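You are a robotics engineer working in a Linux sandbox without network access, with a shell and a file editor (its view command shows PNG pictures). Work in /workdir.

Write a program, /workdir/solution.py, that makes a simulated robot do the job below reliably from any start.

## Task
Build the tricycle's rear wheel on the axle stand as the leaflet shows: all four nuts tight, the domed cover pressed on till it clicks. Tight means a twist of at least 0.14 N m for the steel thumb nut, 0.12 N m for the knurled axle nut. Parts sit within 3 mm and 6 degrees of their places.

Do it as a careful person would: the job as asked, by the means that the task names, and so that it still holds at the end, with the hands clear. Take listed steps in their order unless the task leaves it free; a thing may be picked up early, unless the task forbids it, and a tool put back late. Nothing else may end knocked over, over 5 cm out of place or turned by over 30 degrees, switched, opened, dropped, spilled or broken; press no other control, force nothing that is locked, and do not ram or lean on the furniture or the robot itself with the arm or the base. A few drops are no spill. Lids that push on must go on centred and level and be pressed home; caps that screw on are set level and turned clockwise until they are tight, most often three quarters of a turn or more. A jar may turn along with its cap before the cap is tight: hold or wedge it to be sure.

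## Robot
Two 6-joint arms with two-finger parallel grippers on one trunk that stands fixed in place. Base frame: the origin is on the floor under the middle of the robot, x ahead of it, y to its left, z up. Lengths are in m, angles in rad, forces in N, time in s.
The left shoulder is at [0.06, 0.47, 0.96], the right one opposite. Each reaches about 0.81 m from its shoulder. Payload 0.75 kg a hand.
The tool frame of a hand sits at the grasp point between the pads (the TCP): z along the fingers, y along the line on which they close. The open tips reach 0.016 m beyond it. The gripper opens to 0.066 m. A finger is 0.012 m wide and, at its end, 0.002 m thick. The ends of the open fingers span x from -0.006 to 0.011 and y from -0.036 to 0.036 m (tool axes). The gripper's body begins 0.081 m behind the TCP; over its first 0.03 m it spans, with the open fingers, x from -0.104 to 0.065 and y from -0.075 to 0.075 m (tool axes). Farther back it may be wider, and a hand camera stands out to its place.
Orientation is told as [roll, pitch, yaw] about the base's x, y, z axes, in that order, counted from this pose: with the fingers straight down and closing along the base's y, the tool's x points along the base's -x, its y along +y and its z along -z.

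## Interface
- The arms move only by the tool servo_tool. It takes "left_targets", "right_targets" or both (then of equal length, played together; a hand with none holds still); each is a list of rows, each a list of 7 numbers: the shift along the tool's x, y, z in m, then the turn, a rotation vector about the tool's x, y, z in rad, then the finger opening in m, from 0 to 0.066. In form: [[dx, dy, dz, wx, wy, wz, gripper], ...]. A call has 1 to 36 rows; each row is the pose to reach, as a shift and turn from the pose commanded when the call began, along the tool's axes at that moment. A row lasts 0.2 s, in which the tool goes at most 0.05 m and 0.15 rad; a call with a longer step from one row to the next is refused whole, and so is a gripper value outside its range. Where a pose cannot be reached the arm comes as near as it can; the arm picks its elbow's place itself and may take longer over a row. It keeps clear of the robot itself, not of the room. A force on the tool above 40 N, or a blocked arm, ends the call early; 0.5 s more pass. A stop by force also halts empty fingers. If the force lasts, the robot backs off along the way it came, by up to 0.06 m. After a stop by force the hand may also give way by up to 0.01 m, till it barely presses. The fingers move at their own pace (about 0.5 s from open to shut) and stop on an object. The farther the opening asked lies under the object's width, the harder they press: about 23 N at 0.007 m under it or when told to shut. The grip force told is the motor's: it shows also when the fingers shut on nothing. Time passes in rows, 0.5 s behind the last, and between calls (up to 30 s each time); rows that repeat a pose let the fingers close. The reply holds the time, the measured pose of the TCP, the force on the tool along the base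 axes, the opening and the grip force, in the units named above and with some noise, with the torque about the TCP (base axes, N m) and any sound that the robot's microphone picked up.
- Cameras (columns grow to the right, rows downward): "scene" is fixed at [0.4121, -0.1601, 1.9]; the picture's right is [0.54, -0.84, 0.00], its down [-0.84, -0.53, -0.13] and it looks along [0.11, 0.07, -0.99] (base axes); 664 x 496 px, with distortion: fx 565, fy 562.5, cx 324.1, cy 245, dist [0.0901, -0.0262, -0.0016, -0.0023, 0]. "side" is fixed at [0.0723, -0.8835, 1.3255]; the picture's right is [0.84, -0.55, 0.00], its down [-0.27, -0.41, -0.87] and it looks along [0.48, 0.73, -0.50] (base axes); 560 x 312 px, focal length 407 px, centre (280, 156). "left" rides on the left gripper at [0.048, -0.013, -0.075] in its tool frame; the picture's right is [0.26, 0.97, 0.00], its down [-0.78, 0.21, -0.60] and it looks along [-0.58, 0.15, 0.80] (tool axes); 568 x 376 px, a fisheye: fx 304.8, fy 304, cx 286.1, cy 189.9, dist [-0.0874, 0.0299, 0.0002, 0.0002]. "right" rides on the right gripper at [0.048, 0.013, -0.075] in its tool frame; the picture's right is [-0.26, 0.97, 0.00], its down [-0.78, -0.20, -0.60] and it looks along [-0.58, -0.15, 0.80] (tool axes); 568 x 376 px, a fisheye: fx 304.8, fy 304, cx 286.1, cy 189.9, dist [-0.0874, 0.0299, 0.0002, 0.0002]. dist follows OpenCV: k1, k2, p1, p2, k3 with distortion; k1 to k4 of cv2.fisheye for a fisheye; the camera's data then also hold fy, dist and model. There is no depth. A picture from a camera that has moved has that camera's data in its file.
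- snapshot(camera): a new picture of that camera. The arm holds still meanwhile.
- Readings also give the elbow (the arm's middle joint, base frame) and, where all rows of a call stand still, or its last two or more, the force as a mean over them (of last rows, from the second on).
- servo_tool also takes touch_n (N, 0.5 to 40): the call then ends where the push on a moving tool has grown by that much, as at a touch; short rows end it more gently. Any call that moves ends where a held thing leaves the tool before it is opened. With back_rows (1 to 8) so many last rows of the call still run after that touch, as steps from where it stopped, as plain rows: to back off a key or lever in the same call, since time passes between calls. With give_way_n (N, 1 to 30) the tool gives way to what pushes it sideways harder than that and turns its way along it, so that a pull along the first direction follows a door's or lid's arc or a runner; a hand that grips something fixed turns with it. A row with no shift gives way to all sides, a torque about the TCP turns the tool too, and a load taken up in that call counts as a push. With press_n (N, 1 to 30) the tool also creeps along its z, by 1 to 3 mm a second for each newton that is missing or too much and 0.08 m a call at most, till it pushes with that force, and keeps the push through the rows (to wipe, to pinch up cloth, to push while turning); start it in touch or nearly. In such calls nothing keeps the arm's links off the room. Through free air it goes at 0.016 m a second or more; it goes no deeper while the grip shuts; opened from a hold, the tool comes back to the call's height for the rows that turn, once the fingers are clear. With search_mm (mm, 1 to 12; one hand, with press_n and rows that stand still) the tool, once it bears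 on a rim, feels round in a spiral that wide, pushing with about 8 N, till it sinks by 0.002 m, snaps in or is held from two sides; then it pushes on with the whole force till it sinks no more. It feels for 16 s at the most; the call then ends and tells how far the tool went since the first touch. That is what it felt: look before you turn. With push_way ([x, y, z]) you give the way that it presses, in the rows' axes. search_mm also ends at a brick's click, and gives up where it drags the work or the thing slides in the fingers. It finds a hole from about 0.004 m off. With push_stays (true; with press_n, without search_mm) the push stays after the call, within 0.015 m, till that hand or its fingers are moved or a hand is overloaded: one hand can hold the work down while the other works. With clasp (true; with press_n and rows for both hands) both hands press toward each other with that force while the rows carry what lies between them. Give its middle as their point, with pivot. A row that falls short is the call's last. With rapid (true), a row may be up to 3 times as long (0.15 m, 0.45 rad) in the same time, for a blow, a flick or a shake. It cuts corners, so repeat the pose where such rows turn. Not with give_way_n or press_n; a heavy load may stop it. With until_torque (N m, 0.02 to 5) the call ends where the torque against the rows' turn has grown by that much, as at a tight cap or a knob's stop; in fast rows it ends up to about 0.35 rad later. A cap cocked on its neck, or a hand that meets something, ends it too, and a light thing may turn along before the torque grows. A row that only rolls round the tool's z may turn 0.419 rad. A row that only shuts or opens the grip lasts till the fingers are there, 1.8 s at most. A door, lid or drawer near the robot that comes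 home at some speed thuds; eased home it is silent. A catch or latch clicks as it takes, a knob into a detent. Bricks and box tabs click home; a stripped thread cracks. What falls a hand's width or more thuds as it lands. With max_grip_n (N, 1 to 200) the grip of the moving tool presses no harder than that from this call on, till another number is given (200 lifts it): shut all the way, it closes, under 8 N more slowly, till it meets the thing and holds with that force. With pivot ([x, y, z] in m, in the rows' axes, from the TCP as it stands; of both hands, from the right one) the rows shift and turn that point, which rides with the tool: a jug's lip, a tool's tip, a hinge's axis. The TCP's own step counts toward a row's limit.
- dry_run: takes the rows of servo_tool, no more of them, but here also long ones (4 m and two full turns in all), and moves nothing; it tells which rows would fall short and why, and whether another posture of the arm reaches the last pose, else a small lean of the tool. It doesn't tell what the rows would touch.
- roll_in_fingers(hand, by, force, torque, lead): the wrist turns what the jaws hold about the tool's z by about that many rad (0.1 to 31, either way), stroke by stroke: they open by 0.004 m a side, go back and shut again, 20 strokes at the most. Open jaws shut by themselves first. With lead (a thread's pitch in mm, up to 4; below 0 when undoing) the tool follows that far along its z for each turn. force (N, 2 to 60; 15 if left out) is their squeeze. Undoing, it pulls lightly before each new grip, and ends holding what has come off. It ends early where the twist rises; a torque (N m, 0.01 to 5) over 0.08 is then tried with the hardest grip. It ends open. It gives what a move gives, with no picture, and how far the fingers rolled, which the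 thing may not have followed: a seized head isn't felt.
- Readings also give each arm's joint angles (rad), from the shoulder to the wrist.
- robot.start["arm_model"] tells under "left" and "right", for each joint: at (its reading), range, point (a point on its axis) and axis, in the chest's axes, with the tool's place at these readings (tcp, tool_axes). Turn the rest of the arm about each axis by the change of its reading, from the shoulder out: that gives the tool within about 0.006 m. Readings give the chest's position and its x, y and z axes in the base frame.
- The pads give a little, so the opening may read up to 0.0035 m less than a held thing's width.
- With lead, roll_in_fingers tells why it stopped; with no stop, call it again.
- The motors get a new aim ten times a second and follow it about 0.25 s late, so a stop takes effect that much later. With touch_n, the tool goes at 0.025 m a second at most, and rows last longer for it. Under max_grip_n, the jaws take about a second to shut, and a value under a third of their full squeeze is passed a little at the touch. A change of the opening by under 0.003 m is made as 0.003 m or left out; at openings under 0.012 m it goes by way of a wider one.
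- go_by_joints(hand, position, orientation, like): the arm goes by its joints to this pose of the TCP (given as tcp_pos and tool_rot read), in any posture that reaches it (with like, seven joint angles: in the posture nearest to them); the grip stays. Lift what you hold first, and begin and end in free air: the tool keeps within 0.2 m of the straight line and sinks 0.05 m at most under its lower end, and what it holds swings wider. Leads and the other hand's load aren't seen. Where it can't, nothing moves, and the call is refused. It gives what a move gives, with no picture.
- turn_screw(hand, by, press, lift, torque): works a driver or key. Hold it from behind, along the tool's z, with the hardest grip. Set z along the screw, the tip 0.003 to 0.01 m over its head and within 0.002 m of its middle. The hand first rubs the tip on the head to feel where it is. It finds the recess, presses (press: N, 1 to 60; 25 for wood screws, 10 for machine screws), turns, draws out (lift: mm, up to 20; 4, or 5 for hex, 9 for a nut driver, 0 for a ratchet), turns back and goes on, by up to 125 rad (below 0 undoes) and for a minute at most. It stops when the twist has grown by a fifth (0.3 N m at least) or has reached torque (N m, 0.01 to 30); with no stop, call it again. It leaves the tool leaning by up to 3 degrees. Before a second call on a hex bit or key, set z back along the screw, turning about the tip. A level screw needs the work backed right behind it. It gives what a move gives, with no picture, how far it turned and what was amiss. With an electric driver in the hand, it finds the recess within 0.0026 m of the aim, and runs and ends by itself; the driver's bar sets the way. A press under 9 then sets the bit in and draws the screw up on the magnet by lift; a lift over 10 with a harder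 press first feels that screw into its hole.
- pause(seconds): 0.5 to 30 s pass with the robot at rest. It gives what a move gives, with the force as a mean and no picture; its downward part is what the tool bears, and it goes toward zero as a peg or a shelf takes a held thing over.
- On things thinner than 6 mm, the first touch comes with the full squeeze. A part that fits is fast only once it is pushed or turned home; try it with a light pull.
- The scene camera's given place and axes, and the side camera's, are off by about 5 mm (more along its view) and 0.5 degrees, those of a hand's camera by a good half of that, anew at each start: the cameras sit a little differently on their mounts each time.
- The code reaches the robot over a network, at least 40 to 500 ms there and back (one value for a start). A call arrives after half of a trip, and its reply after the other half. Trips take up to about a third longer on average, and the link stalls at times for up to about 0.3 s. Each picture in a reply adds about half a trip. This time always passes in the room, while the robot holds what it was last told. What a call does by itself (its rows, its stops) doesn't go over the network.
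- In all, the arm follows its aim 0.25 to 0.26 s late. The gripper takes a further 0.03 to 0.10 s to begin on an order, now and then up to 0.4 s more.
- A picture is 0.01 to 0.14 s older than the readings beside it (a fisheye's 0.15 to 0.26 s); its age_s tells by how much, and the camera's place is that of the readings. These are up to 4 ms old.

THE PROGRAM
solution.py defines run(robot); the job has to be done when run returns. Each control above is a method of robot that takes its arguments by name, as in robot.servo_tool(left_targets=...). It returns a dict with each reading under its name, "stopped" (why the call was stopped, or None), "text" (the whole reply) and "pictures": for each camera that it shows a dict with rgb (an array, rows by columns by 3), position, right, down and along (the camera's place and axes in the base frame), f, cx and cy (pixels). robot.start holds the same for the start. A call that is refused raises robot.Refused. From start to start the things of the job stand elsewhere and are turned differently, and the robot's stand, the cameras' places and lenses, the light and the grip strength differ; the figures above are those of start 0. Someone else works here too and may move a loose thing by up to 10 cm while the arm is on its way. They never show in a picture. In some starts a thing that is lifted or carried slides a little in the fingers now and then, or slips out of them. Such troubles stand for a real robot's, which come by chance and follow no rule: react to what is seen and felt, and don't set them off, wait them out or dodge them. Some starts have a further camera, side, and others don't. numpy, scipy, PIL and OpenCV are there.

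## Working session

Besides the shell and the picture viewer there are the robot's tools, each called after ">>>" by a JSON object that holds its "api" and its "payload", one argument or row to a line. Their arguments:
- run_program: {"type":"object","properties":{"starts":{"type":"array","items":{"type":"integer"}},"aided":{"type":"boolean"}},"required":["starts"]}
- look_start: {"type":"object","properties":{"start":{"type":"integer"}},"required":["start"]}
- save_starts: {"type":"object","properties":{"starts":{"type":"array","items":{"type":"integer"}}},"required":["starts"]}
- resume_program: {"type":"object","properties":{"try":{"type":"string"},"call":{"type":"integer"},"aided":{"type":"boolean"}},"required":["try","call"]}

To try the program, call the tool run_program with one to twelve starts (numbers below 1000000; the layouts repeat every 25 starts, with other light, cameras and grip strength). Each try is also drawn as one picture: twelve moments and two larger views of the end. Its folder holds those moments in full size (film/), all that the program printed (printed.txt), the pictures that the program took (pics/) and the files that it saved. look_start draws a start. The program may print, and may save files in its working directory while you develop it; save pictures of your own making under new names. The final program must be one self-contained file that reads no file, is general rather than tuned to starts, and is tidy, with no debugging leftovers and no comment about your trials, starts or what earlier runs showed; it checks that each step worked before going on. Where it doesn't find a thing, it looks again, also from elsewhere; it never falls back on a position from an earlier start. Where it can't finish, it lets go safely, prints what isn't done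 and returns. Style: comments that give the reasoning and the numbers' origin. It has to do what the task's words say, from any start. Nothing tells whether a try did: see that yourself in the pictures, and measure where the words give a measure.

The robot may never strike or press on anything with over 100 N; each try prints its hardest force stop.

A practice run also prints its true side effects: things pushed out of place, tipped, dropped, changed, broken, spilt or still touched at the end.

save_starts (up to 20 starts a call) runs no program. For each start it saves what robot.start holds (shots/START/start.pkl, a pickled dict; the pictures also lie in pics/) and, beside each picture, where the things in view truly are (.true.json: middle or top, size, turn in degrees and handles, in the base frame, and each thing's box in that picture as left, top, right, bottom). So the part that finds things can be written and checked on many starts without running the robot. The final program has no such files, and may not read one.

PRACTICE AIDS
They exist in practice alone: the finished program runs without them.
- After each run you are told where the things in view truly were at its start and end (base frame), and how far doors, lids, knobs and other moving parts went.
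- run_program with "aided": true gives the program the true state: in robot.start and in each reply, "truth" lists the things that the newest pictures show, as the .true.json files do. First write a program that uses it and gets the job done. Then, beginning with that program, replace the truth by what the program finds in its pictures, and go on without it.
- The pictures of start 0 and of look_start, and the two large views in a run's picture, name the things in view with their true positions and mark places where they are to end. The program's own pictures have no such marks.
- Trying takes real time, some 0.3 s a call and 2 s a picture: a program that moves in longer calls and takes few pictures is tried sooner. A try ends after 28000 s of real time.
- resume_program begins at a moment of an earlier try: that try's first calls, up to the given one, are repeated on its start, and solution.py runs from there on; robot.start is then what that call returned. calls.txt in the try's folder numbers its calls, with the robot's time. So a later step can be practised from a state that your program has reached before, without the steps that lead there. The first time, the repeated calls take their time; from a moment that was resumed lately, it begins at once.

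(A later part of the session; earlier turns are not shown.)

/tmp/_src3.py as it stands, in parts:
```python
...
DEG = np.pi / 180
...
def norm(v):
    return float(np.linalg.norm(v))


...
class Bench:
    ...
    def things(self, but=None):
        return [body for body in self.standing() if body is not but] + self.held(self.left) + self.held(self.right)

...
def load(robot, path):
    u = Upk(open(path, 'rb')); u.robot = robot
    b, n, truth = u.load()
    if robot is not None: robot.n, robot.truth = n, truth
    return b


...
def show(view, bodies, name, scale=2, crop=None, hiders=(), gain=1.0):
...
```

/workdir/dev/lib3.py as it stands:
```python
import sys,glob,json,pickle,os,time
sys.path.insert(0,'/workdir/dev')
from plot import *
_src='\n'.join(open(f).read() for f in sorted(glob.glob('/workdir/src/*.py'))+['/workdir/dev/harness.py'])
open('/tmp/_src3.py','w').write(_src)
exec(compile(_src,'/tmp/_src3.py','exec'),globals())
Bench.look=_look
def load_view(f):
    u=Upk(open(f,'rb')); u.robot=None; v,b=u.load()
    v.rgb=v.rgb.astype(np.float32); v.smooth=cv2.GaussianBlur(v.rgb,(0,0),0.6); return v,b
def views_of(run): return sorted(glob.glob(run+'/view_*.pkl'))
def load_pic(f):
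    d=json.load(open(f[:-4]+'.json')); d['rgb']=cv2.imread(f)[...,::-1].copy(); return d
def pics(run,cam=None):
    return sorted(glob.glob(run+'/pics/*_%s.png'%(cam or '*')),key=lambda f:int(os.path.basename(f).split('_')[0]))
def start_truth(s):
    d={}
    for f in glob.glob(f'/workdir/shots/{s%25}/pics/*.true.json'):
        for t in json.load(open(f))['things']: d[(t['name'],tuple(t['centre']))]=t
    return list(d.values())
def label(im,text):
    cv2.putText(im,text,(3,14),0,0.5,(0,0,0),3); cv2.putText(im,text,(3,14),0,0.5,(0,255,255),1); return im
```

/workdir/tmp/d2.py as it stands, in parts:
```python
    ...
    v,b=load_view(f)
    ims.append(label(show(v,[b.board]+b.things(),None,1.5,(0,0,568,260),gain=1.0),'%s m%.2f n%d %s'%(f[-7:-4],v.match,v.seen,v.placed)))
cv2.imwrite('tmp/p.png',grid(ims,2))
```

>>> {"api": "run_program", "payload": {
  "starts": [54,63,68,51,60,65,72,57,62,52,66,61],
  "aided": true
}}

```text
start 54: the program ran to its end; ended at 1375 s after 735 calls; force stops 0; side effects: none; picture: runs/037_start54/film.png
truly, at the start (base frame, m): black axle collar middle [0.43, 0.123, 0.755], turned -93.0 degrees; studded wheel disc middle [0.555, -0.47, 0.765], turned -163.0 degrees; solid tyre middle [0.505, -0.025, 0.76], turned -90.0 degrees; drilled wheel disc middle [0.318, -0.626, 0.757], turned -8.0 degrees; nylon wheel bush middle [0.483, 0.107, 0.758], turned -98.0 degrees; thick axle washer middle [0.34, -0.02, 0.759], turned -90.0 degrees; steel thumb nut middle [0.309, -0.294, 0.759], turned 69.0 degrees; steel thumb nut middle [0.421, -0.387, 0.759], turned -40.0 degrees; steel thumb nut middle [0.424, -0.451, 0.759], turned 61.0 degrees; knurled axle nut middle [0.282, -0.107, 0.751], turned -70.0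 degrees; domed axle cover middle [0.627, -0.273, 0.755], turned -25.0 degrees; axle stand middle [0.49, -0.25, 0.795], turned -90.0 degrees; wheel board middle [0.45, -0.25, 0.752], turned -90.0 degrees
truly, at the end (base frame, m): black axle collar middle [0.498, -0.25, 0.779], turned 108.0 degrees; studded wheel disc middle [0.498, -0.25, 0.801], turned -9.0 degrees; solid tyre middle [0.498, -0.25, 0.799], turned 85.0 degrees; drilled wheel disc middle [0.498, -0.249, 0.807], turned -130.0 degrees; nylon wheel bush middle [0.498, -0.249, 0.816], turned 144.0 degrees; thick axle washer middle [0.498, -0.25, 0.827], turned -123.0 degrees; steel thumb nut middle [0.505, -0.206, 0.812], turned -139.0 degrees; steel thumb nut middle [0.532, -0.277, 0.812], turned 77.0 degrees; steel thumb nut middle [0.457, -0.265, 0.812], turned 5.0 degrees; knurled axle nut middle [0.268, -0.084, 0.746], turned -17.0 degrees; domed axle cover middle [0.531, -0.606, 0.759], turned -124.0 degrees; wheel board middle [0.451, -0.25, 0.752], turned -90.0 degrees; axle stand middle [0.498, -0.25, 0.795], turned -91.0 degrees
Trying again: the axle nut is not between the fingers.
Trying again: the axle nut is not between the fingers.
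Trying again: the axle nut is not between the fingers.
Trying again: the axle nut is not between the fingers.
Trying again: the axle nut is not between the fingers.
Trying again: the axle nut is not between the fingers.
Trying again: the axle nut is not between the fingers.
!  [735] stopped: stopped in row 2 (right hand): the held thing left the tool; the commanded pose is now the measured one
Trying again: stopped in row 2 (right hand): the held thing left the tool; the commanded pose is now the measured one.
! crashed <run_path>.Enough: too many mishaps
!end: calls 735 t=1375 cpu=81

start 63: the program ran to its end; ended at 1238 s after 506 calls; force stops 0; side effects: none; picture: runs/037_start63/film.png
truly, at the start (base frame, m): black axle collar middle [0.594, 0.268, 0.746], turned -115.0 degrees; studded wheel disc middle [0.626, -0.345, 0.765], turned -90.0 degrees; solid tyre middle [0.601, 0.107, 0.76], turned 22.0 degrees; drilled wheel disc middle [0.533, -0.531, 0.757], turned -20.0 degrees; nylon wheel bush middle [0.393, 0.091, 0.758], turned -81.0 degrees; thick axle washer middle [0.44, 0.08, 0.759], turned -90.0 degrees; steel thumb nut middle [0.485, -0.27, 0.759], turned -124.0 degrees; steel thumb nut middle [0.414, -0.184, 0.759], turned 25.0 degrees; steel thumb nut middle [0.354, -0.357, 0.75], turned -45.0 degrees; knurled axle nut middle [0.38, 0.032, 0.75], turned -68.0 degrees; domed axle cover middle [0.439, -0.053, 0.759], turned -87.0 degrees; wheel board middle [0.55, -0.15, 0.752], turned -90.0 degrees; axle stand middle [0.59, -0.15, 0.795], turned -90.0 degrees
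truly, at the end (base frame, m): studded wheel disc middle [0.592, -0.151, 0.801], turned 51.0 degrees; solid tyre middle [0.592, -0.152, 0.799], turned 119.0 degrees; drilled wheel disc middle [0.593, -0.151, 0.807], turned 50.0 degrees; nylon wheel bush middle [0.394, 0.091, 0.758], turned -81.0 degrees; thick axle washer middle [0.441, 0.08, 0.759], turned -90.0 degrees; steel thumb nut middle [0.633, -0.136, 0.812], turned 3.0 degrees; steel thumb nut middle [0.558, -0.124, 0.812], turned -136.0 degrees; steel thumb nut middle [0.549, -0.514, 0.759], turned -170.0 degrees; knurled axle nut middle [0.379, 0.032, 0.75], turned -67.0 degrees; domed axle cover middle [0.44, -0.053, 0.759], turned -87.0 degrees; wheel board middle [0.551, -0.15, 0.752], turned -90.0 degrees
Stopped: the thumb nut is nowhere to be seen. Not done: thumb nut, bush, washer, axle nut, cover.
!end: calls 506 t=1238 cpu=133

start 68: the program ran to its end; ended at 1318 s after 700 calls; force stops 0; side effects: none; picture: runs/037_start68/film.png
truly, at the start (base frame, m): black axle collar middle [0.478, 0.153, 0.755], turned 92.0 degrees; studded wheel disc middle [0.576, -0.395, 0.765], turned -90.0 degrees; solid tyre middle [0.582, 0.018, 0.76], turned 99.0 degrees; drilled wheel disc middle [0.405, -0.529, 0.757], turned -102.0 degrees; nylon wheel bush middle [0.462, 0.236, 0.749], turned 17.0 degrees; thick axle washer middle [0.39, 0.03, 0.759], turned -90.0 degrees; steel thumb nut middle [0.369, -0.158, 0.759], turned -121.0 degrees; steel thumb nut middle [0.658, -0.207, 0.759], turned 60.0 degrees; steel thumb nut middle [0.583, -0.494, 0.759], turned 32.0 degrees; knurled axle nut middle [0.326, -0.276, 0.751], turned -86.0 degrees; domed axle cover middle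 [0.46, -0.324, 0.759], turned 121.0 degrees; axle stand middle [0.54, -0.2, 0.795], turned -90.0 degrees; wheel board middle [0.5, -0.2, 0.752], turned -90.0 degrees
truly, at the end (base frame, m): black axle collar middle [0.545, -0.2, 0.779], turned 69.0 degrees; studded wheel disc middle [0.544, -0.2, 0.801], turned -11.0 degrees; solid tyre middle [0.545, -0.201, 0.799], turned 162.0 degrees; drilled wheel disc middle [0.544, -0.2, 0.807], turned -12.0 degrees; nylon wheel bush middle [0.544, -0.2, 0.816], turned 37.0 degrees; thick axle washer middle [0.544, -0.201, 0.827], turned -113.0 degrees; steel thumb nut middle [0.578, -0.229, 0.812], turned -118.0 degrees; steel thumb nut middle [0.503, -0.215, 0.812], turned 22.0 degrees; steel thumb nut middle [0.552, -0.157, 0.812], turned -142.0 degrees; knurled axle nut middle [0.327, -0.275, 0.751], turned -83.0 degrees; domed axle cover middle [0.461, -0.324, 0.759], turned 121.0 degrees; wheel board middle [0.501, -0.2, 0.752], turned -90.0 degrees; axle stand middle [0.544, -0.2, 0.795], turned -90.0 degrees
Trying again: the axle nut is not where it was seen.
Trying again: the axle nut is not where it was seen.
Trying again: the axle nut is not where it was seen.
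Trying again: the axle nut is not between the fingers.
Stopped: row 9 steps farther than a row can; nothing moved. Not done: axle nut, cover.
The hands could not be cleared: row 9 steps farther than a row can; nothing moved.
!end: calls 698 t=1317 cpu=83

start 51: the program ran to its end; ended at 1609 s after 749 calls; force stops 0; side effects: none; picture: runs/037_start51/film.png
truly, at the start (base frame, m): black axle collar middle [0.449, 0.217, 0.755], turned -109.0 degrees; studded wheel disc middle [0.626, -0.295, 0.765], turned -90.0 degrees; solid tyre middle [0.626, 0.098, 0.76], turned -132.0 degrees; drilled wheel disc middle [0.433, -0.424, 0.757], turned 17.0 degrees; nylon wheel bush middle [0.579, 0.248, 0.758], turned -70.0 degrees; thick axle washer middle [0.44, 0.13, 0.759], turned -90.0 degrees; steel thumb nut middle [0.438, 0.017, 0.759], turned -92.0 degrees; steel thumb nut middle [0.432, -0.042, 0.759], turned -114.0 degrees; steel thumb nut middle [0.394, -0.301, 0.759], turned -151.0 degrees; knurled axle nut middle [0.38, 0.007, 0.751], turned -94.0 degrees; domed axle cover middle [0.461, -0.131, 0.759], turned 117.0 degrees; wheel board middle [0.55, -0.1, 0.752], turned -90.0 degrees; axle stand middle [0.59, -0.1, 0.795], turned -90.0 degrees
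truly, at the end (base frame, m): black axle collar middle [0.592, -0.1, 0.779], turned -59.0 degrees; studded wheel disc middle [0.591, -0.1, 0.801], turned -11.0 degrees; solid tyre middle [0.592, -0.101, 0.799], turned -94.0 degrees; drilled wheel disc middle [0.592, -0.1, 0.807], turned -132.0 degrees; nylon wheel bush middle [0.592, -0.1, 0.816], turned -63.0 degrees; thick axle washer middle [0.592, -0.1, 0.827], turned -45.0 degrees; steel thumb nut middle [0.55, -0.114, 0.812], turned 172.0 degrees; steel thumb nut middle [0.625, -0.129, 0.812], turned -54.0 degrees; steel thumb nut middle [0.6, -0.057, 0.812], turned 56.0 degrees; knurled axle nut middle [0.592, -0.1, 0.837], turned 146.0 degrees; domed axle cover middle [0.592, -0.1, 0.841], turned 154.0 degrees; wheel board middle [0.551, -0.1, 0.752], turned -90.0 degrees
The wheel is built: four nuts tight, the cover clicked home.
!end: calls 749 t=1608 cpu=90

start 60: the program ran to its end; ended at 1793 s after 736 calls; force stops 0; side effects: none; picture: runs/037_start60/film.png
truly, at the start (base frame, m): black axle collar middle [0.493, 0.293, 0.746], turned 21.0 degrees; studded wheel disc middle [0.626, -0.345, 0.765], turned -90.0 degrees; solid tyre middle [0.608, 0.164, 0.76], turned 179.0 degrees; drilled wheel disc middle [0.444, -0.455, 0.757], turned 20.0 degrees; nylon wheel bush middle [0.375, 0.139, 0.752], turned 84.0 degrees; thick axle washer middle [0.44, 0.08, 0.759], turned -90.0 degrees; steel thumb nut middle [0.51, -0.288, 0.759], turned -43.0 degrees; steel thumb nut middle [0.417, -0.273, 0.759], turned 0.0 degrees; steel thumb nut middle [0.44, -0.339, 0.759], turned -90.0 degrees; knurled axle nut middle [0.496, 0.033, 0.755], turned 113.0 degrees; domed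 axle cover middle [0.4, -0.114, 0.759], turned 23.0 degrees; wheel board middle [0.55, -0.15, 0.752], turned -90.0 degrees; axle stand middle [0.59, -0.15, 0.795], turned -90.0 degrees
truly, at the end (base frame, m): black axle collar middle [0.6, -0.149, 0.779], turned -125.0 degrees; studded wheel disc middle [0.601, -0.149, 0.801], turned -11.0 degrees; solid tyre middle [0.601, -0.151, 0.799], turned 171.0 degrees; drilled wheel disc middle [0.601, -0.15, 0.807], turned -11.0 degrees; nylon wheel bush middle [0.6, -0.149, 0.816], turned -151.0 degrees; thick axle washer middle [0.6, -0.15, 0.827], turned -58.0 degrees; steel thumb nut middle [0.559, -0.164, 0.812], turned -150.0 degrees; steel thumb nut middle [0.634, -0.178, 0.812], turned -13.0 degrees; steel thumb nut middle [0.609, -0.106, 0.812], turned 15.0 degrees; knurled axle nut middle [0.6, -0.149, 0.837], turned 73.0 degrees; domed axle cover middle [0.6, -0.149, 0.841], turned -37.0 degrees; wheel board middle [0.552, -0.15, 0.752], turned -90.0 degrees
The wheel is built: four nuts tight, the cover clicked home.
!end: calls 736 t=1792 cpu=93

start 65: the program ran to its end; ended at 1662 s after 806 calls; force stops 0; side effects: none; picture: runs/037_start65/film.png
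truly, at the start (base frame, m): black axle collar middle [0.433, 0.119, 0.751], turned -25.0 degrees; studded wheel disc middle [0.708, -0.309, 0.765], turned -89.0 degrees; solid tyre middle [0.637, 0.143, 0.76], turned -89.0 degrees; drilled wheel disc middle [0.579, -0.479, 0.757], turned -99.0 degrees; nylon wheel bush middle [0.633, 0.329, 0.749], turned -108.0 degrees; thick axle washer middle [0.49, 0.13, 0.759], turned -90.0 degrees; steel thumb nut middle [0.561, -0.242, 0.759], turned 145.0 degrees; steel thumb nut middle [0.457, -0.239, 0.759], turned -122.0 degrees; steel thumb nut middle [0.569, -0.351, 0.759], turned -120.0 degrees; knurled axle nut middle [0.507, 0.067, 0.755], turned 125.0 degrees; domed axle cover middle [0.45, -0.113, 0.759], turned 31.0 degrees; wheel board middle [0.6, -0.1, 0.752], turned -90.0 degrees; axle stand middle [0.64, -0.1, 0.795], turned -90.0 degrees
truly, at the end (base frame, m): black axle collar middle [0.635, -0.104, 0.779], turned 108.0 degrees; studded wheel disc middle [0.635, -0.104, 0.801], turned -16.0 degrees; solid tyre middle [0.636, -0.105, 0.799], turned -96.0 degrees; drilled wheel disc middle [0.635, -0.104, 0.807], turned 104.0 degrees; nylon wheel bush middle [0.635, -0.104, 0.816], turned -167.0 degrees; thick axle washer middle [0.635, -0.104, 0.827], turned -65.0 degrees; steel thumb nut middle [0.592, -0.115, 0.812], turned 18.0 degrees; steel thumb nut middle [0.647, -0.062, 0.812], turned -22.0 degrees; steel thumb nut middle [0.666, -0.135, 0.812], turned -110.0 degrees; knurled axle nut middle [0.635, -0.104, 0.837], turned 138.0 degrees; domed axle cover middle [0.452, -0.113, 0.759], turned 31.0 degrees; wheel board middle [0.602, -0.1, 0.752], turned -90.0 degrees; axle stand middle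 [0.635, -0.104, 0.795], turned -87.0 degrees
Trying again: the tyre is not where it was seen.
Trying again: the cover is not where it was seen.
Trying again: the cover is not where it was seen.
Trying again: the cover is not where it was seen.
Trying again: the cover is not where it was seen.
Trying again: the cover is not where it was seen.
Trying again: the cover is not where it was seen.
Trying again: the cover is not where it was seen.
! crashed <run_path>.Enough: too many mishaps
!end: calls 806 t=1662 cpu=125

start 72: the program ran to its end; ended at 1892 s after 834 calls; force stops 0; side effects: none; picture: runs/037_start72/film.png
truly, at the start (base frame, m): black axle collar middle [0.515, 0.142, 0.755], turned 56.0 degrees; studded wheel disc middle [0.723, -0.332, 0.765], turned -84.0 degrees; solid tyre middle [0.709, 0.201, 0.76], turned 114.0 degrees; drilled wheel disc middle [0.616, -0.539, 0.757], turned 99.0 degrees; nylon wheel bush middle [0.5, 0.298, 0.749], turned 146.0 degrees; thick axle washer middle [0.54, 0.08, 0.759], turned -90.0 degrees; steel thumb nut middle [0.598, -0.308, 0.759], turned 145.0 degrees; steel thumb nut middle [0.563, -0.102, 0.759], turned 52.0 degrees; steel thumb nut middle [0.618, -0.355, 0.759], turned -106.0 degrees; knurled axle nut middle [0.493, -0.063, 0.755], turned 172.0 degrees; domed axle cover middle [0.516, -0.19, 0.759], turned 60.0 degrees; wheel board middle [0.65, -0.15, 0.752], turned -90.0 degrees; axle stand middle [0.69, -0.15, 0.795], turned -90.0 degrees
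truly, at the end (base frame, m): black axle collar middle [0.691, -0.154, 0.779], turned -33.0 degrees; studded wheel disc middle [0.691, -0.154, 0.801], turned -25.0 degrees; solid tyre middle [0.691, -0.154, 0.799], turned 100.0 degrees; drilled wheel disc middle [0.691, -0.154, 0.807], turned -146.0 degrees; nylon wheel bush middle [0.691, -0.154, 0.816], turned -178.0 degrees; thick axle washer middle [0.691, -0.154, 0.827], turned -25.0 degrees; steel thumb nut middle [0.71, -0.114, 0.812], turned -14.0 degrees; steel thumb nut middle [0.647, -0.158, 0.812], turned -25.0 degrees; steel thumb nut middle [0.716, -0.19, 0.812], turned -21.0 degrees; knurled axle nut middle [0.691, -0.154, 0.837], turned 119.0 degrees; domed axle cover middle [0.691, -0.154, 0.841], turned 103.0 degrees
The wheel is built: four nuts tight, the cover clicked home.
!end: calls 834 t=1891 cpu=93

start 57: the program ran to its end; ended at 1704 s after 837 calls; force stops 0; side effects: none; picture: runs/037_start57/film.png
truly, at the start (base frame, m): black axle collar middle [0.585, 0.306, 0.755], turned -32.0 degrees; studded wheel disc middle [0.626, -0.245, 0.765], turned -90.0 degrees; solid tyre middle [0.58, 0.149, 0.76], turned 175.0 degrees; drilled wheel disc middle [0.47, -0.423, 0.757], turned 172.0 degrees; nylon wheel bush middle [0.491, 0.288, 0.758], turned -34.0 degrees; thick axle washer middle [0.44, 0.18, 0.759], turned -90.0 degrees; steel thumb nut middle [0.409, -0.12, 0.759], turned -129.0 degrees; steel thumb nut middle [0.513, -0.174, 0.759], turned 139.0 degrees; steel thumb nut middle [0.411, -0.307, 0.759], turned -130.0 degrees; knurled axle nut middle [0.379, 0.13, 0.75], turned 86.0 degrees; domed axle cover middle [0.44, 0.055, 0.759],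 turned -90.0 degrees; wheel board middle [0.55, -0.05, 0.752], turned -90.0 degrees; axle stand middle [0.59, -0.05, 0.795], turned -90.0 degrees
truly, at the end (base frame, m): studded wheel disc middle [0.566, -0.063, 0.801], turned -7.0 degrees; solid tyre middle [0.566, -0.064, 0.799], turned -137.0 degrees; drilled wheel disc middle [0.566, -0.063, 0.807], turned -128.0 degrees; nylon wheel bush middle [0.566, -0.063, 0.816], turned 20.0 degrees; thick axle washer middle [0.566, -0.063, 0.827], turned 14.0 degrees; steel thumb nut middle [0.601, -0.09, 0.812], turned -9.0 degrees; steel thumb nut middle [0.525, -0.081, 0.812], turned 101.0 degrees; steel thumb nut middle [0.571, -0.02, 0.812], turned 101.0 degrees; knurled axle nut middle [0.566, -0.063, 0.837], turned 56.0 degrees; domed axle cover middle [0.566, -0.063, 0.841], turned -106.0 degrees
!  [778] stopped: stopped in row 12 (right hand): the held thing left the tool; the commanded pose is now the measured one
Trying again: stopped in row 12 (right hand): the held thing left the tool; the commanded pose is now the measured one.
The wheel is built: four nuts tight, the cover clicked home.
!end: calls 837 t=1703 cpu=99

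start 62: the program ran to its end; ended at 1360 s after 721 calls; force stops 0; side effects: none; picture: runs/037_start62/film.png
truly, at the start (base frame, m): black axle collar middle [0.377, 0.098, 0.755], turned 142.0 degrees; studded wheel disc middle [0.576, -0.395, 0.765], turned -90.0 degrees; solid tyre middle [0.509, 0.02, 0.76], turned -179.0 degrees; drilled wheel disc middle [0.381, -0.587, 0.757], turned 76.0 degrees; nylon wheel bush middle [0.495, 0.233, 0.749], turned 17.0 degrees; thick axle washer middle [0.39, 0.03, 0.759], turned -90.0 degrees; steel thumb nut middle [0.395, -0.101, 0.759], turned 38.0 degrees; steel thumb nut middle [0.377, -0.378, 0.759], turned -131.0 degrees; steel thumb nut middle [0.571, -0.506, 0.759], turned -36.0 degrees; knurled axle nut middle [0.368, -0.045, 0.755], turned 151.0 degrees; domed axle cover middle [0.406, -0.167, 0.759], turned 177.0 degrees; wheel board middle [0.5, -0.2, 0.752], turned -90.0 degrees; axle stand middle [0.54, -0.2, 0.795], turned -90.0 degrees
truly, at the end (base frame, m): studded wheel disc middle [0.545, -0.201, 0.801], turned -15.0 degrees; solid tyre middle [0.544, -0.202, 0.799], turned 141.0 degrees; drilled wheel disc middle [0.545, -0.201, 0.807], turned -136.0 degrees; nylon wheel bush middle [0.545, -0.201, 0.816], turned 71.0 degrees; thick axle washer middle [0.545, -0.201, 0.827], turned -114.0 degrees; steel thumb nut middle [0.556, -0.159, 0.812], turned 155.0 degrees; steel thumb nut middle [0.576, -0.232, 0.812], turned -112.0 degrees; steel thumb nut middle [0.502, -0.212, 0.812], turned -101.0 degrees; knurled axle nut middle [0.545, -0.201, 0.837], turned 127.0 degrees; domed axle cover middle [0.545, -0.201, 0.841], turned 162.0 degrees; wheel board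 middle [0.499, -0.201, 0.752], turned -90.0 degrees; axle stand middle [0.545, -0.201, 0.795], turned -90.0 degrees
Trying again: the axle nut is not where it was seen.
The wheel is built: four nuts tight, the cover clicked home.
!end: calls 721 t=1360 cpu=85

start 52: the program ran to its end; ended at 1737 s after 806 calls; force stops 0; side effects: none; picture: runs/037_start52/film.png
truly, at the start (base frame, m): black axle collar middle [0.453, 0.256, 0.755], turned 110.0 degrees; studded wheel disc middle [0.676, -0.295, 0.765], turned -90.0 degrees; solid tyre middle [0.685, 0.209, 0.76], turned 27.0 degrees; drilled wheel disc middle [0.537, -0.505, 0.755], turned -157.0 degrees; nylon wheel bush middle [0.497, 0.247, 0.758], turned 139.0 degrees; thick axle washer middle [0.49, 0.13, 0.759], turned -90.0 degrees; steel thumb nut middle [0.509, -0.096, 0.759], turned -17.0 degrees; steel thumb nut middle [0.456, -0.053, 0.759], turned -71.0 degrees; steel thumb nut middle [0.542, -0.289, 0.759], turned 33.0 degrees; knurled axle nut middle [0.434, 0.033, 0.751], turned 21.0 degrees; domed axle cover middle [0.49, 0.005, 0.759], turned -90.0 degrees; wheel board middle [0.6, -0.1, 0.752], turned -90.0 degrees; axle stand middle [0.64, -0.1, 0.795], turned -90.0 degrees
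truly, at the end (base frame, m): studded wheel disc middle [0.628, -0.095, 0.801], turned -12.0 degrees; solid tyre middle [0.628, -0.095, 0.799], turned 35.0 degrees; drilled wheel disc middle [0.628, -0.095, 0.807], turned -134.0 degrees; nylon wheel bush middle [0.627, -0.095, 0.816], turned -160.0 degrees; thick axle washer middle [0.627, -0.095, 0.827], turned -15.0 degrees; steel thumb nut middle [0.586, -0.108, 0.812], turned -155.0 degrees; steel thumb nut middle [0.66, -0.124, 0.812], turned -76.0 degrees; steel thumb nut middle [0.637, -0.052, 0.812], turned 134.0 degrees; knurled axle nut middle [0.627, -0.095, 0.837], turned -90.0 degrees; domed axle cover middle [0.627, -0.095, 0.841], turned -103.0 degrees
!  [296] stopped: stopped in row 6 (right hand): the held thing left the tool; the commanded pose is now the measured one
Trying again: stopped in row 6 (right hand): the held thing left the tool; the commanded pose is now the measured one.
!  [317] stopped: stopped in row 6 (right hand): the held thing left the tool; the commanded pose is now the measured one
Trying again: stopped in row 6 (right hand): the held thing left the tool; the commanded pose is now the measured one.
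The wheel is built: four nuts tight, the cover clicked home.
!end: calls 806 t=1736 cpu=108

start 66: the program ran to its end; ended at 1515 s after 761 calls; force stops 0; side effects: none; picture: runs/037_start66/film.png
truly, at the start (base frame, m): black axle collar middle [0.501, 0.29, 0.755], turned 128.0 degrees; studded wheel disc middle [0.669, -0.333, 0.765], turned 175.0 degrees; solid tyre middle [0.64, 0.206, 0.76], turned 1.0 degrees; drilled wheel disc middle [0.464, -0.453, 0.756], turned -140.0 degrees; nylon wheel bush middle [0.487, 0.219, 0.758], turned -165.0 degrees; thick axle washer middle [0.44, 0.18, 0.759], turned -90.0 degrees; steel thumb nut middle [0.442, -0.046, 0.759], turned 22.0 degrees; steel thumb nut middle [0.453, 0.007, 0.759], turned 157.0 degrees; steel thumb nut middle [0.558, -0.278, 0.759], turned 89.0 degrees; knurled axle nut middle [0.381, 0.052, 0.75], turned -93.0 degrees; domed axle cover middle [0.558, -0.164, 0.759], turned 65.0 degrees; wheel board middle [0.55, -0.05, 0.752], turned -90.0 degrees; axle stand middle [0.59, -0.05, 0.795], turned -90.0 degrees
truly, at the end (base frame, m): black axle collar middle [0.579, -0.054, 0.779], turned 114.0 degrees; studded wheel disc middle [0.579, -0.054, 0.801], turned -12.0 degrees; solid tyre middle [0.579, -0.054, 0.799], turned 40.0 degrees; drilled wheel disc middle [0.579, -0.054, 0.807], turned 107.0 degrees; nylon wheel bush middle [0.578, -0.054, 0.816], turned -172.0 degrees; thick axle washer middle [0.578, -0.054, 0.827], turned -87.0 degrees; steel thumb nut middle [0.537, -0.068, 0.812], turned -45.0 degrees; steel thumb nut middle [0.588, -0.011, 0.812], turned -73.0 degrees; steel thumb nut middle [0.611, -0.084, 0.812], turned 172.0 degrees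; knurled axle nut middle [0.578, -0.054, 0.837], turned -73.0 degrees; domed axle cover middle [0.578, -0.054, 0.841], turned 32.0 degrees
Trying again: the collar is not where it was seen.
The wheel is built: four nuts tight, the cover clicked home.
!end: calls 761 t=1514 cpu=92

start 61: the program ran to its end; ended at 53 s after 18 calls; force stops 0; side effects: none; picture: runs/037_start61/film.png
truly, at the start (base frame, m): black axle collar middle [0.453, 0.134, 0.755], turned -78.0 degrees; studded wheel disc middle [0.702, -0.44, 0.765], turned 104.0 degrees; solid tyre middle [0.672, 0.133, 0.76], turned 86.0 degrees; drilled wheel disc middle [0.528, -0.505, 0.757], turned -90.0 degrees; nylon wheel bush middle [0.465, 0.222, 0.749], turned 113.0 degrees; thick axle washer middle [0.49, 0.03, 0.759], turned -90.0 degrees; steel thumb nut middle [0.531, -0.315, 0.759], turned -93.0 degrees; steel thumb nut middle [0.483, -0.149, 0.759], turned -157.0 degrees; steel thumb nut middle [0.432, -0.397, 0.75], turned -28.0 degrees; knurled axle nut middle [0.441, -0.176, 0.755], turned -46.0 degrees; domed axle cover middle [0.49, -0.095, 0.759], turned -90.0 degrees; wheel board middle [0.6, -0.2, 0.752], turned -90.0 degrees; axle stand middle [0.64, -0.2, 0.795], turned -90.0 degrees
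truly, at the end (base frame, m): black axle collar middle [0.453, 0.134, 0.755], turned -78.0 degrees; studded wheel disc middle [0.702, -0.44, 0.765], turned 104.0 degrees; solid tyre middle [0.672, 0.133, 0.76], turned 86.0 degrees; drilled wheel disc middle [0.528, -0.505, 0.757], turned -90.0 degrees; nylon wheel bush middle [0.465, 0.222, 0.749], turned 113.0 degrees; thick axle washer middle [0.49, 0.03, 0.759], turned -90.0 degrees; steel thumb nut middle [0.531, -0.315, 0.759], turned -93.0 degrees; steel thumb nut middle [0.483, -0.149, 0.759], turned -157.0 degrees; steel thumb nut middle [0.432, -0.397, 0.75], turned -28.0 degrees; knurled axle nut middle [0.441, -0.176, 0.755], turned -46.0 degrees; domed axle cover middle [0.49, -0.095, 0.759], turned -90.0 degrees
Stopped: neither hand can get at the collar. Not done: collar, studded disc, tyre, drilled disc, thumb nut, thumb nut, thumb nut, bush, washer, axle nut, cover.
!end: calls 18 t=52 cpu=23
```

```bash
cd /workdir; for s in 51 60 72 57 62 52 66; do echo $s $(grep "real" runs/037_start$s/out.txt | awk '{print $2}'); done; grep -h "closed" runs/037_start*/out.txt | awk '{print $6}' | sort -n | uniq -c | tr '\n' ' '; echo; cat runs/037_start61/out.txt
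```

```text
51 6 8 11 13 28 39 51 53 54 64 66
60 7 10 13 14 31 44 57 59 61 70 72
72 7 9 13 16 33 49 63 65 68 85 87
57 6 8 14 17 30 41 52 54 56 68 69
62 4 6 8 10 25 35 47 49 50 58 59
52 5 8 11 14 31 43 57 59 62 73 74
66 5 8 10 12 29 39 52 54 56 65 66
      1 21.6       2 21.7       2 21.8       3 21.9       1 22.0       4 22.1       1 22.2       1 22.3       1 22.5       1 24.5       5 24.6       2 24.8       1 24.9       2 25.0       2 25.1       5 25.2       1 25.4       1 31.2       1 31.4       3 31.5       1 31.7       1 31.8       1 31.9       1 32.0       4 32.2       6 32.4       3 32.5      12 32.6      12 32.7      11 32.8      18 32.9      16 33.0      18 33.1      12 33.2      11 33.3       2 33.4       3 33.5 
 [14] survey: missing 0
== state 00 at call 14, t=39, cpu=22
Stopped: neither hand can get at the collar. Not done: collar, studded disc, tyre, drilled disc, thumb nut, thumb nut, thumb nut, bush, washer, axle nut, cover.
  truth collar [-187.   333.9    6.3] tilt 0 z 0.3
  truth studded disc [  62.  -240.1   16.3] tilt 0 z 0.3
  truth tyre [ 32.  332.9  11.3] tilt 0 z 0.3
  truth drilled disc [-112.  -305.1    8.3] tilt 0 z 0.3
  truth bush [-175.   421.9    0.3] tilt 0 z -8.7
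  truth washer [-150.   229.9   10.3] tilt 0 z 8.3
  truth thumb nut [-109.  -115.1   10.3] tilt 0 z 0.3
  truth thumb nut [-157.    50.9   10.3] tilt 0 z 0.3
  truth thumb nut [-208.  -197.1    1.3] tilt 0 z -8.7
  truth axle nut [-199.    23.9    6.3] tilt 0 z 0.3
  truth cover [-150.   104.9   10.3] tilt 0 z 0.3
!end: calls 18 t=52 cpu=23
```

```bash
cd /workdir; cat > tmp/vw.py <<'E'
import sys; sys.path.insert(0,'/workdir/dev')
from lib3 import *
run=glob.glob('/workdir/runs/0%s'%sys.argv[1].replace('/','_start'))[0]
ims=[]
for n in sys.argv[2:]:
    raw=n.endswith('r'); n=n.rstrip('r')
    v,b=load_view(run+'/view_%03d.pkl'%int(n))
    ims.append(label(show(v,[] if raw else [b.board]+b.things(),None,1),'%s m%.2f'%(n,v.match)))
    print(n,'stand',(b.axle-b.board.p)@b.board.R*1e3,'placed',v.placed,[(x.kind,np.round((x.p-b.axle)*1e3),round(x.tilt/DEG)) for x in b.loose if norm(x.p-v.p)<0.2])
while len(ims)%2 and len(ims)>1: ims.append(0*ims[0])
cv2.imwrite('/workdir/tmp/p.png',np.vstack([np.hstack(ims[i:i+2]) for i in range(0,len(ims),2)]))
E
ls runs/037_start61 | tr '\n' ' '; python3 tmp/vw.py 37/61 12 14 17 | cut -c1-300; sed -n '/state 09/,$p' runs/037_start54/out.txt | cut -c1-200 | grep -v "^  File\|^    [a-z_r^~]" | head -60
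```

```text
calls.txt film film.png log.pkl out.txt pics printed.txt solution.py start.pkl state_00.pkl view_005.pkl view_007.pkl view_009.pkl view_012.pkl view_014.pkl view_016.pkl 12 stand [39.9  0.1 -0. ] placed True []
14 stand [39.9  0.1 -0. ] placed True []
== state 09 at call 579, t=1051, cpu=70
   real 46 min
 [581] pick axle nut right at [-215.1  139.6   -3.7] tilt 27 slant 0 az -179 seat ease 1.00
      settle 4 [-1.  -4.3 27.4] [-1.2  1.   1.2]
      settle 6 [-1.5 -6.4 39.2] [-1.8  1.6  2.5]
Trying again: the axle nut is not between the fingers.
== state mishap594 at call 594, t=1085, cpu=71
 [601] pick axle nut right at [-215.2  137.6   -2.5] tilt 25 slant 0 az -176 seat ease 1.00
      settle 4 [-4.2 -9.1 25.5] [-2.   1.8  1.7]
      settle 6 [ -6.1 -14.7  39.4] [-3.5  2.7  2.4]
Trying again: the axle nut is not between the fingers.
== state mishap614 at call 614, t=1129, cpu=73
 [621] pick axle nut right at [-215.   138.2   -2.8] tilt 26 slant 0 az -176 seat ease 1.00
      settle 4 [ -4.9 -13.8  27.5] [-3.3  1.9  1.5]
      settle 6 [ -7.7 -22.   43.6] [-5.   2.7  2.2]
Trying again: the axle nut is not between the fingers.
== state mishap634 at call 634, t=1174, cpu=74
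 [641] pick axle nut right at [-214.9  138.5   -2.8] tilt 25 slant 0 az -176 seat ease 1.00
      settle 4 [ -7.5 -17.5  26.6] [-3.9  2.   1.6]
      settle 6 [ -9.2 -22.5  39.5] [-5.2  2.6  1.1]
Trying again: the axle nut is not between the fingers.
== state mishap654 at call 654, t=1219, cpu=75
 [661] pick axle nut right at [-214.9  138.8   -2.6] tilt 25 slant 0 az -177 seat ease 1.00
      settle 4 [ -7.3 -17.9  25.4] [-3.5  1.8  1. ]
      settle 6 [ -8.3 -24.6  39.4] [-5.8  2.4  0.7]
Trying again: the axle nut is not between the fingers.
== state mishap674 at call 674, t=1264, cpu=76
 [681] pick axle nut right at [-214.9  138.8   -2.7] tilt 25 slant 0 az -177 seat ease 1.00
      settle 4 [-10.9 -20.9  26.1] [-3.9  2.2  0.9]
      settle 6 [-10.9 -23.7  38.5] [-5.6  2.4  0.5]
Trying again: the axle nut is not between the fingers.
== state mishap694 at call 694, t=1310, cpu=78
 [701] pick axle nut right at [-219.1  139.1    0. ] tilt 0 slant 0 az 60 seat ease 1.00
 [703] view not placed
      settle 4 [ 9.1 -0.3  8.8] [-0.  -2.1  0. ]
      settle 6 [5.  0.6 3.8] [ 0.1 -1.   0.1]
Trying again: the axle nut is not between the fingers.
== state mishap714 at call 714, t=1344, cpu=79
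 [721] pick axle nut right at [-230.9  142.4   -3.7] tilt 10 slant 0 az 27 seat ease 1.00
      settle 4 [ 2.1  0.5 11.3] [ 0.9 -1.4 -0. ]
      settle 6 [ 0.4 -0.4  5.9] [ 0.4 -0.8  0.1]
 [734]   closed 20.2 of 21.0 32.6 moved [ 0.2 -0.2  0.2]
!  [735] stopped: stopped in row 2 (right hand): the held thing left the tool; the commanded pose is now the measured one
Trying again: stopped in row 2 (right hand): the held thing left the tool; the commanded pose is now the measured one.
Traceback (most recent call last):
<run_path>.Enough: too many mishaps
! crashed <run_path>.Enough: too many mishaps
!end: calls 735 t=1375 cpu=81Traceback (most recent call last):
  File "/workdir/tmp/vw.py", line 7, in <module>
    v,b=load_view(run+'/view_%03d.pkl'%int(n))
        ~~~~~~~~~^^^^^^^^^^^^^^^^^^^^^^^^^^^^^
  File "/workdir/dev/lib3.py", line 9, in load_view
    u=Upk(open(f,'rb')); u.robot=None; v,b=u.load()
          ~~~~^^^^^^^^
FileNotFoundError: [Errno 2] No such file or directory: '/workdir/runs/037_start61/view_017.pkl'
```

```bash
cd /workdir; cat > tmp/lg.py <<'E'
import sys,pickle,glob
run=glob.glob('/workdir/runs/0%s'%sys.argv[1].replace('/','_start'))[0]
L=pickle.load(open(run+'/log.pkl','rb'))
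a,b=int(sys.argv[2]),int(sys.argv[3]); side=sys.argv[4] if len(sys.argv)>4 else 'right'
for e in L:
    if a<=e['n']<=b:
        r=e['rep']; kw=e['kw']
        if e['call']=='snapshot': print(e['n'],'snap',kw['camera']); continue
        rows=kw.get(side+'_targets') or []
        print(e['n'],'t%.1f'%r['t'],len(rows),{k:v for k,v in kw.items() if 'targets' not in k},[round(x,4) for x in rows[-1]] if rows else '',r[side+'_tcp_pos'],'F',r[side+'_ft_force'],'w',r[side+'_gripper_width'],r.get('heard') or '',[l for l in r['text'].split('\n') if not l.startswith(('t:','left_','right_','chest'))])
E
python3 tmp/lg.py 37/54 581 594 | cut -c1-420;  python3 tmp/lg.py 37/54 700 735 | cut -c1-330
```

```text
581 snap right
582 t1061.5 27 {} [0.0045, 0.0228, -0.0091, 0.787, 0.1006, -2.3305, 0.035] [0.273, -0.1062, 0.7977] F [2.1, 2.7, -1.8] w 0.0349  ["right joints allow a turn about the tool's z of: [4.363, -1.745]"]
583 snap right
584 t1062.8 7 {} [-0.0112, 0.0019, 0.0297, -0.0158, -0.0107, 0.0113, 0.035] [0.2732, -0.1046, 0.7979] F [-0.8, 0.7, 1.1] w 0.0349  ["right hand out of reach, approached as far as the arm can: row 1 (row 1: the arm would meet the robot's body; short by 0.004 m and 0.0 rad)", "right joints allow a turn about the tool's z of: [0.873, -0.873]"]
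585 t1064.2 7 {} [-0.0023, -0.001, 0.0052, 0.0043, -0.0001, -0.0027, 0.035] [0.2734, -0.1041, 0.7982] F [-0.6, -1.2, 1.8] w 0.0349  ["right hand out of reach, approached as far as the arm can: row 4 (row 4: the arm would meet the robot's body; short by 0.005 m and 0.0 rad)", "right joints allow a turn about the tool's z of: [0.873, 0.0]"]
586 t1065.8 7 {} [-0.0012, -0.0008, 0.0039, 0.0029, 0.0004, -0.0009, 0.035] [0.2734, -0.1031, 0.7986] F [-0.1, -0.9, 1.9] w 0.0349  ["right hand out of reach, approached as far as the arm can: row 5 (row 5: the arm would meet the robot's body; short by 0.003 m and 0.0 rad)", "right joints allow a turn about the tool's z of: [0.873, 0.0]"]
587 t1067.4 7 {} [-0.001, -0.0004, 0.0032, 0.0011, 0.0001, 0.0006, 0.035] [0.2742, -0.1014, 0.7994] F [-0.5, -0.4, 1.7] w 0.0349  ["right hand out of reach, approached as far as the arm can: row 5 (row 5: the arm would meet the robot's body; short by 0.004 m and 0.0 rad)", "right joints allow a turn about the tool's z of: [0.873, 0.0]"]
588 t1069.1 12 {} [-0.0072, 0.0004, 0.0136, -0.0004, -0.0011, 0.0003, 0.035] [0.2741, -0.0993, 0.8009] F [-0.2, 0.6, 1.6] w 0.0349  ["right hand out of reach, approached as far as the arm can: row 6 (row 6: the arm would meet the robot's body; short by 0.003 m and 0.0 rad)", "right joints allow a turn about the tool's z of: [0.873, 0.0]"]
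589 t1072.0 13 {} [-0.0005, -0.0004, 0.0029, 0.0016, 0.0002, 0.0005, 0.035] [0.2742, -0.0996, 0.801] F [-0.4, 1.1, 1.7] w 0.0349  ["right hand out of reach, approached as far as the arm can: row 11 (row 11: the arm would meet the robot's body; short by 0.004 m and 0.0 rad)", "right joints allow a turn about the tool's z of: [0.873, 0.0]"]
590 t1075.2 13 {} [-0.0004, -0.0005, 0.0025, 0.0014, 0.0002, 0.001, 0.035] [0.2738, -0.0992, 0.7999] F [-1.2, -1.5, 0.4] w 0.0349  ["right joints allow a turn about the tool's z of: [1.047, 0.0]"]
591 t1078.0 13 {} [-0.0006, -0.0006, 0.0023, 0.001, 0.0007, 0.0001, 0.035] [0.2743, -0.0996, 0.7996] F [-1.3, -1.5, 2.0] w 0.0349  ["right hand out of reach, approached as far as the arm can: row 11 (row 11: the arm would meet the robot's body; short by 0.003 m and 0.0 rad)", "right joints allow a turn about the tool's z of: [1.047, 0.0]"]
592 t1080.9 13 {} [-0.0005, -0.0004, 0.0023, 0.0006, 0.0, 0.0013, 0.035] [0.2732, -0.0993, 0.7997] F [-0.8, -2.9, 1.6] w 0.0349  ["right hand out of reach, approached as far as the arm can: row 12 (row 12: the arm would meet the robot's body; short by 0.003 m and 0.0 rad)", "right joints allow a turn about the tool's z of: [1.047, 0.0]"]
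593 t1084.1 13 {} [-0.0001, -0.0002, 0.0023, 0.0002, 0.0002, 0.002, 0.035] [0.2745, -0.0992, 0.7992] F [-1.8, -1.5, 2.3] w 0.0349  ["right joints allow a turn about the tool's z of: [1.047, 0.0]"]
594 t1085.1 1 {} [0.0, 0.0, 0.0, 0.0, 0.0, 0.0, 0.0] [0.2748, -0.0996, 0.7992] F [-1.0, -4.1, 1.6] w 0.0  ["right joints allow a turn about the tool's z of: [1.047, 0.0]"]
700 t1322.3 28 {} [-0.0651, 0.0966, 0.0799, -0.9878, 0.1152, 2.3017, 0.066] [0.304, -0.0835, 0.8418] F [-2.4, -4.5, 0.4] w 0.0661  ["right joints allow a turn about the tool's z of: [2.793, -3.142]"]
701 snap right
702 t1325.7 8 {} [0.0132, 0.0093, -0.0022, 0.0687, -0.1423, -0.3623, 0.035] [0.2932, -0.0857, 0.8387] F [2.2, 4.0, -1.7] w 0.0349  ["right joints allow a turn about the tool's z of: [3.142, -2.967]"]
703 snap right
704 t1328.9 10 {} [0.0164, -0.0005, 0.0486, -0.0123, 0.0775, 0.0317, 0.035] [0.2889, -0.0929, 0.7974] F [0.0, -0.7, 0.8] w 0.0349  ["right joints allow a turn about the tool's z of: [3.142, -2.967]"]
705 t1330.3 4 {} [0.004, 0.0002, 0.0055, 0.0067, 0.0209, -0.0083, 0.035] [0.288, -0.0969, 0.7924] F [-0.5, -1.6, 0.9] w 0.0349  ["right joints allow a turn about the tool's z of: [2.967, -2.967]"]
706 t1331.7 4 {} [0.0015, 0.0025, 0.0033, -0.0098, 0.0054, 0.0072, 0.035] [0.2872, -0.0959, 0.7909] F [0.8, -0.6, 1.2] w 0.0349  ["right joints allow a turn about the tool's z of: [2.967, -2.967]"]
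707 t1333.0 4 {} [0.0019, -0.0016, 0.0025, 0.0091, 0.0074, -0.0143, 0.035] [0.287, -0.0976, 0.7879] F [0.3, 0.0, 1.1] w 0.0349  ["right joints allow a turn about the tool's z of: [2.967, -2.967]"]
708 t1335.4 9 {} [-0.0004, 0.001, 0.0131, -0.0049, -0.0027, 0.0063, 0.035] [0.2864, -0.0976, 0.7732] F [0.1, 1.5, 1.4] w 0.0349  ["right joints allow a turn about the tool's z of: [2.967, -2.967]"]
709 t1337.4 7 {} [0.0024, -0.0007, 0.0004, 0.0009, 0.0122, 0.0039, 0.035] [0.2853, -0.0997, 0.7719] F [-0.6, -0.2, 2.1] w 0.0349  ["right joints allow a turn about the tool's z of: [2.967, -2.967]"]
710 t1338.8 4 {} [0.0007, 0.0005, 0.0004, 0.0003, 0.0014, 0.0003, 0.035] [0.2851, -0.1008, 0.7716] F [-0.9, -0.8, 1.6] w 0.0349  ["right joints allow a turn about the tool's z of: [2.967, -2.967]"]
711 t1340.2 4 {} [0.0005, 0.001, 0.0007, -0.0021, 0.0011, 0.0019, 0.035] [0.2848, -0.1002, 0.7715] F [0.3, 0.5, 1.0] w 0.0349  ["right joints allow a turn about the tool's z of: [2.967, -2.967]"]
712 t1341.5 4 {} [0.0006, -0.0008, 0.0002, 0.0043, 0.0012, -0.0125, 0.035] [0.285, -0.1011, 0.7714] F [0.9, 0.5, -0.1] w 0.0349  ["right joints allow a turn about the tool's z of: [3.142, -2.967]"]
713 t1342.9 4 {} [0.0001, 0.0011, 0.0006, -0.0046, -0.0011, 0.0125, 0.035] [0.2841, -0.1007, 0.7709] F [-0.1, 0.8, 0.5] w 0.0349  ["right joints allow a turn about the tool's z of: [2.967, -2.967]"]
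714 t1344.0 1 {} [0.0, 0.0, 0.0, 0.0, 0.0, 0.0, 0.0] [0.2844, -0.1012, 0.7711] F [0.3, -0.6, 1.6] w 0.0  ["right joints allow a turn about the tool's z of: [2.967, -2.967]"]
715 t1345.3 0 {}  [0.2843, -0.1013, 0.7709] F [0.4, -0.4, 1.0] w 0.0  ["left joints allow a turn about the tool's z of: [3.316, -2.618]"]
716 t1346.1 0 {}  [0.2843, -0.1014, 0.7708] F [0.1, -0.7, 1.4] w 0.0  ["left joints allow a turn about the tool's z of: [3.316, -2.618]"]
717 t1347.6 4 {} [-0.0222, -0.0018, -0.0247, 0.0049, -0.0774, -0.0007, 0.0] [0.2907, -0.091, 0.7824] F [-1.0, -1.2, -3.1] w 0.0  ["right joints allow a turn about the tool's z of: [2.967, -2.967]"]
718 t1348.5 1 {} [0.0, 0.0, 0.0, 0.0, 0.0, 0.0, 0.01] [0.2909, -0.0907, 0.7828] F [0.9, -1.2, -2.1] w 0.0101  ["right joints allow a turn about the tool's z of: [2.967, -2.967]"]
719 t1350.1 5 {} [-0.0294, -0.0023, -0.0673, 0.0068, -0.1046, 0.0033, 0.01] [0.3029, -0.0704, 0.8506] F [-0.2, -0.5, -3.3] w 0.0101  ["right joints allow a turn about the tool's z of: [2.967, -2.967]"]
720 t1352.5 9 {} [0.047, -0.0091, 0.0147, -0.0203, 0.2807, 0.3438, 0.066] [0.2905, -0.1079, 0.8396] F [-2.4, -4.3, -0.1] w 0.0661  ["right joints allow a turn about the tool's z of: [2.793, -3.142]"]
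721 snap right
722 t1355.6 8 {} [0.0063, 0.0226, 0.0182, 0.008, -0.3339, 0.2206, 0.035] [0.2735, -0.096, 0.8175] F [2.4, 3.9, -1.9] w 0.0349  ["right joints allow a turn about the tool's z of: [2.269, -3.665]"]
723 snap right
724 t1358.0 8 {} [-0.0028, 0.0024, 0.0433, 0.0084, 0.025, 0.0149, 0.035] [0.279, -0.0867, 0.7808] F [-2.6, -3.6, 0.3] w 0.0349  ["right joints allow a turn about the tool's z of: [2.269, -3.665]"]
725 t1359.4 4 {} [0.0097, -0.0055, -0.0175, -0.0027, -0.0005, -0.0128, 0.035] [0.2732, -0.0968, 0.7893] F [1.5, 3.8, -2.0] w 0.0349  ["right joints allow a turn about the tool's z of: [2.269, -3.665]"]
726 t1360.7 4 {} [-0.0085, 0.0071, 0.0171, 0.0091, 0.0043, 0.0032, 0.035] [0.278, -0.0875, 0.7802] F [-1.5, -2.4, 2.0] w 0.0349  ["right joints allow a turn about the tool's z of: [2.269, -3.665]"]
727 t1362.1 4 {} [0.0114, -0.0091, -0.0135, 0.0021, 0.004, 0.0002, 0.035] [0.2721, -0.1014, 0.7853] F [2.5, 3.9, -2.1] w 0.0349  ["right joints allow a turn about the tool's z of: [2.269, -3.665]"]
728 t1364.5 9 {} [-0.0071, 0.0087, 0.0275, -0.0027, -0.001, -0.0025, 0.035] [0.2773, -0.0894, 0.7674] F [-1.0, -3.1, 1.7] w 0.0349  ["right joints allow a turn about the tool's z of: [2.269, -3.665]"]
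729 t1366.7 8 {} [0.0114, -0.0093, -0.0128, 0.0061, 0.0113, -0.0058, 0.035] [0.271, -0.1011, 0.7713] F [1.4, 2.3, -2.0] w 0.0349  ["right joints allow a turn about the tool's z of: [2.269, -3.665]"]
730 t1368.0 4 {} [-0.0081, 0.0066, 0.0143, 0.0028, -0.0024, 0.0047, 0.035] [0.2765, -0.0922, 0.765] F [-2.1, -5.0, 2.5] w 0.0349  ["right joints allow a turn about the tool's z of: [2.269, -3.665]"]
731 t1370.0 7 {} [0.0097, -0.0068, -0.0128, -0.0048, 0.0056, 0.0006, 0.035] [0.2702, -0.1029, 0.7689] F [2.5, 4.0, -1.6] w 0.0349  ["right joints allow a turn about the tool's z of: [2.269, -3.665]"]
732 t1371.4 4 {} [-0.0071, 0.0056, 0.0142, 0.0065, 0.003, -0.0023, 0.035] [0.2751, -0.0934, 0.7632] F [-2.8, -2.3, 1.2] w 0.0349  ["right joints allow a turn about the tool's z of: [2.269, -3.665]"]
733 t1373.4 7 {} [0.0074, -0.0063, -0.0131, -0.0021, -0.0052, 0.0005, 0.035] [0.2709, -0.1029, 0.7678] F [2.1, 4.0, -2.1] w 0.0349  ["right joints allow a turn about the tool's z of: [2.269, -3.665]"]
734 t1374.4 1 {} [0.0, 0.0, 0.0, 0.0, 0.0, 0.0, 0.0] [0.2712, -0.103, 0.768] F [1.7, 2.5, -0.3] w 0.0202  ["right joints allow a turn about the tool's z of: [2.269, -3.665]"]
735 t1375.3 7 {} [-0.0236, 0.0094, -0.0445, -0.033, -0.0451, 0.0023, 0.0] [0.2735, -0.097, 0.7882] F [-0.1, -0.7, -2.7] w 0.0  ["right joints allow a turn about the tool's z of: [2.269, -3.665]", 'stopped in row 2 (right hand): the held thing left the tool; the commanded pose is now the measured one']
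```

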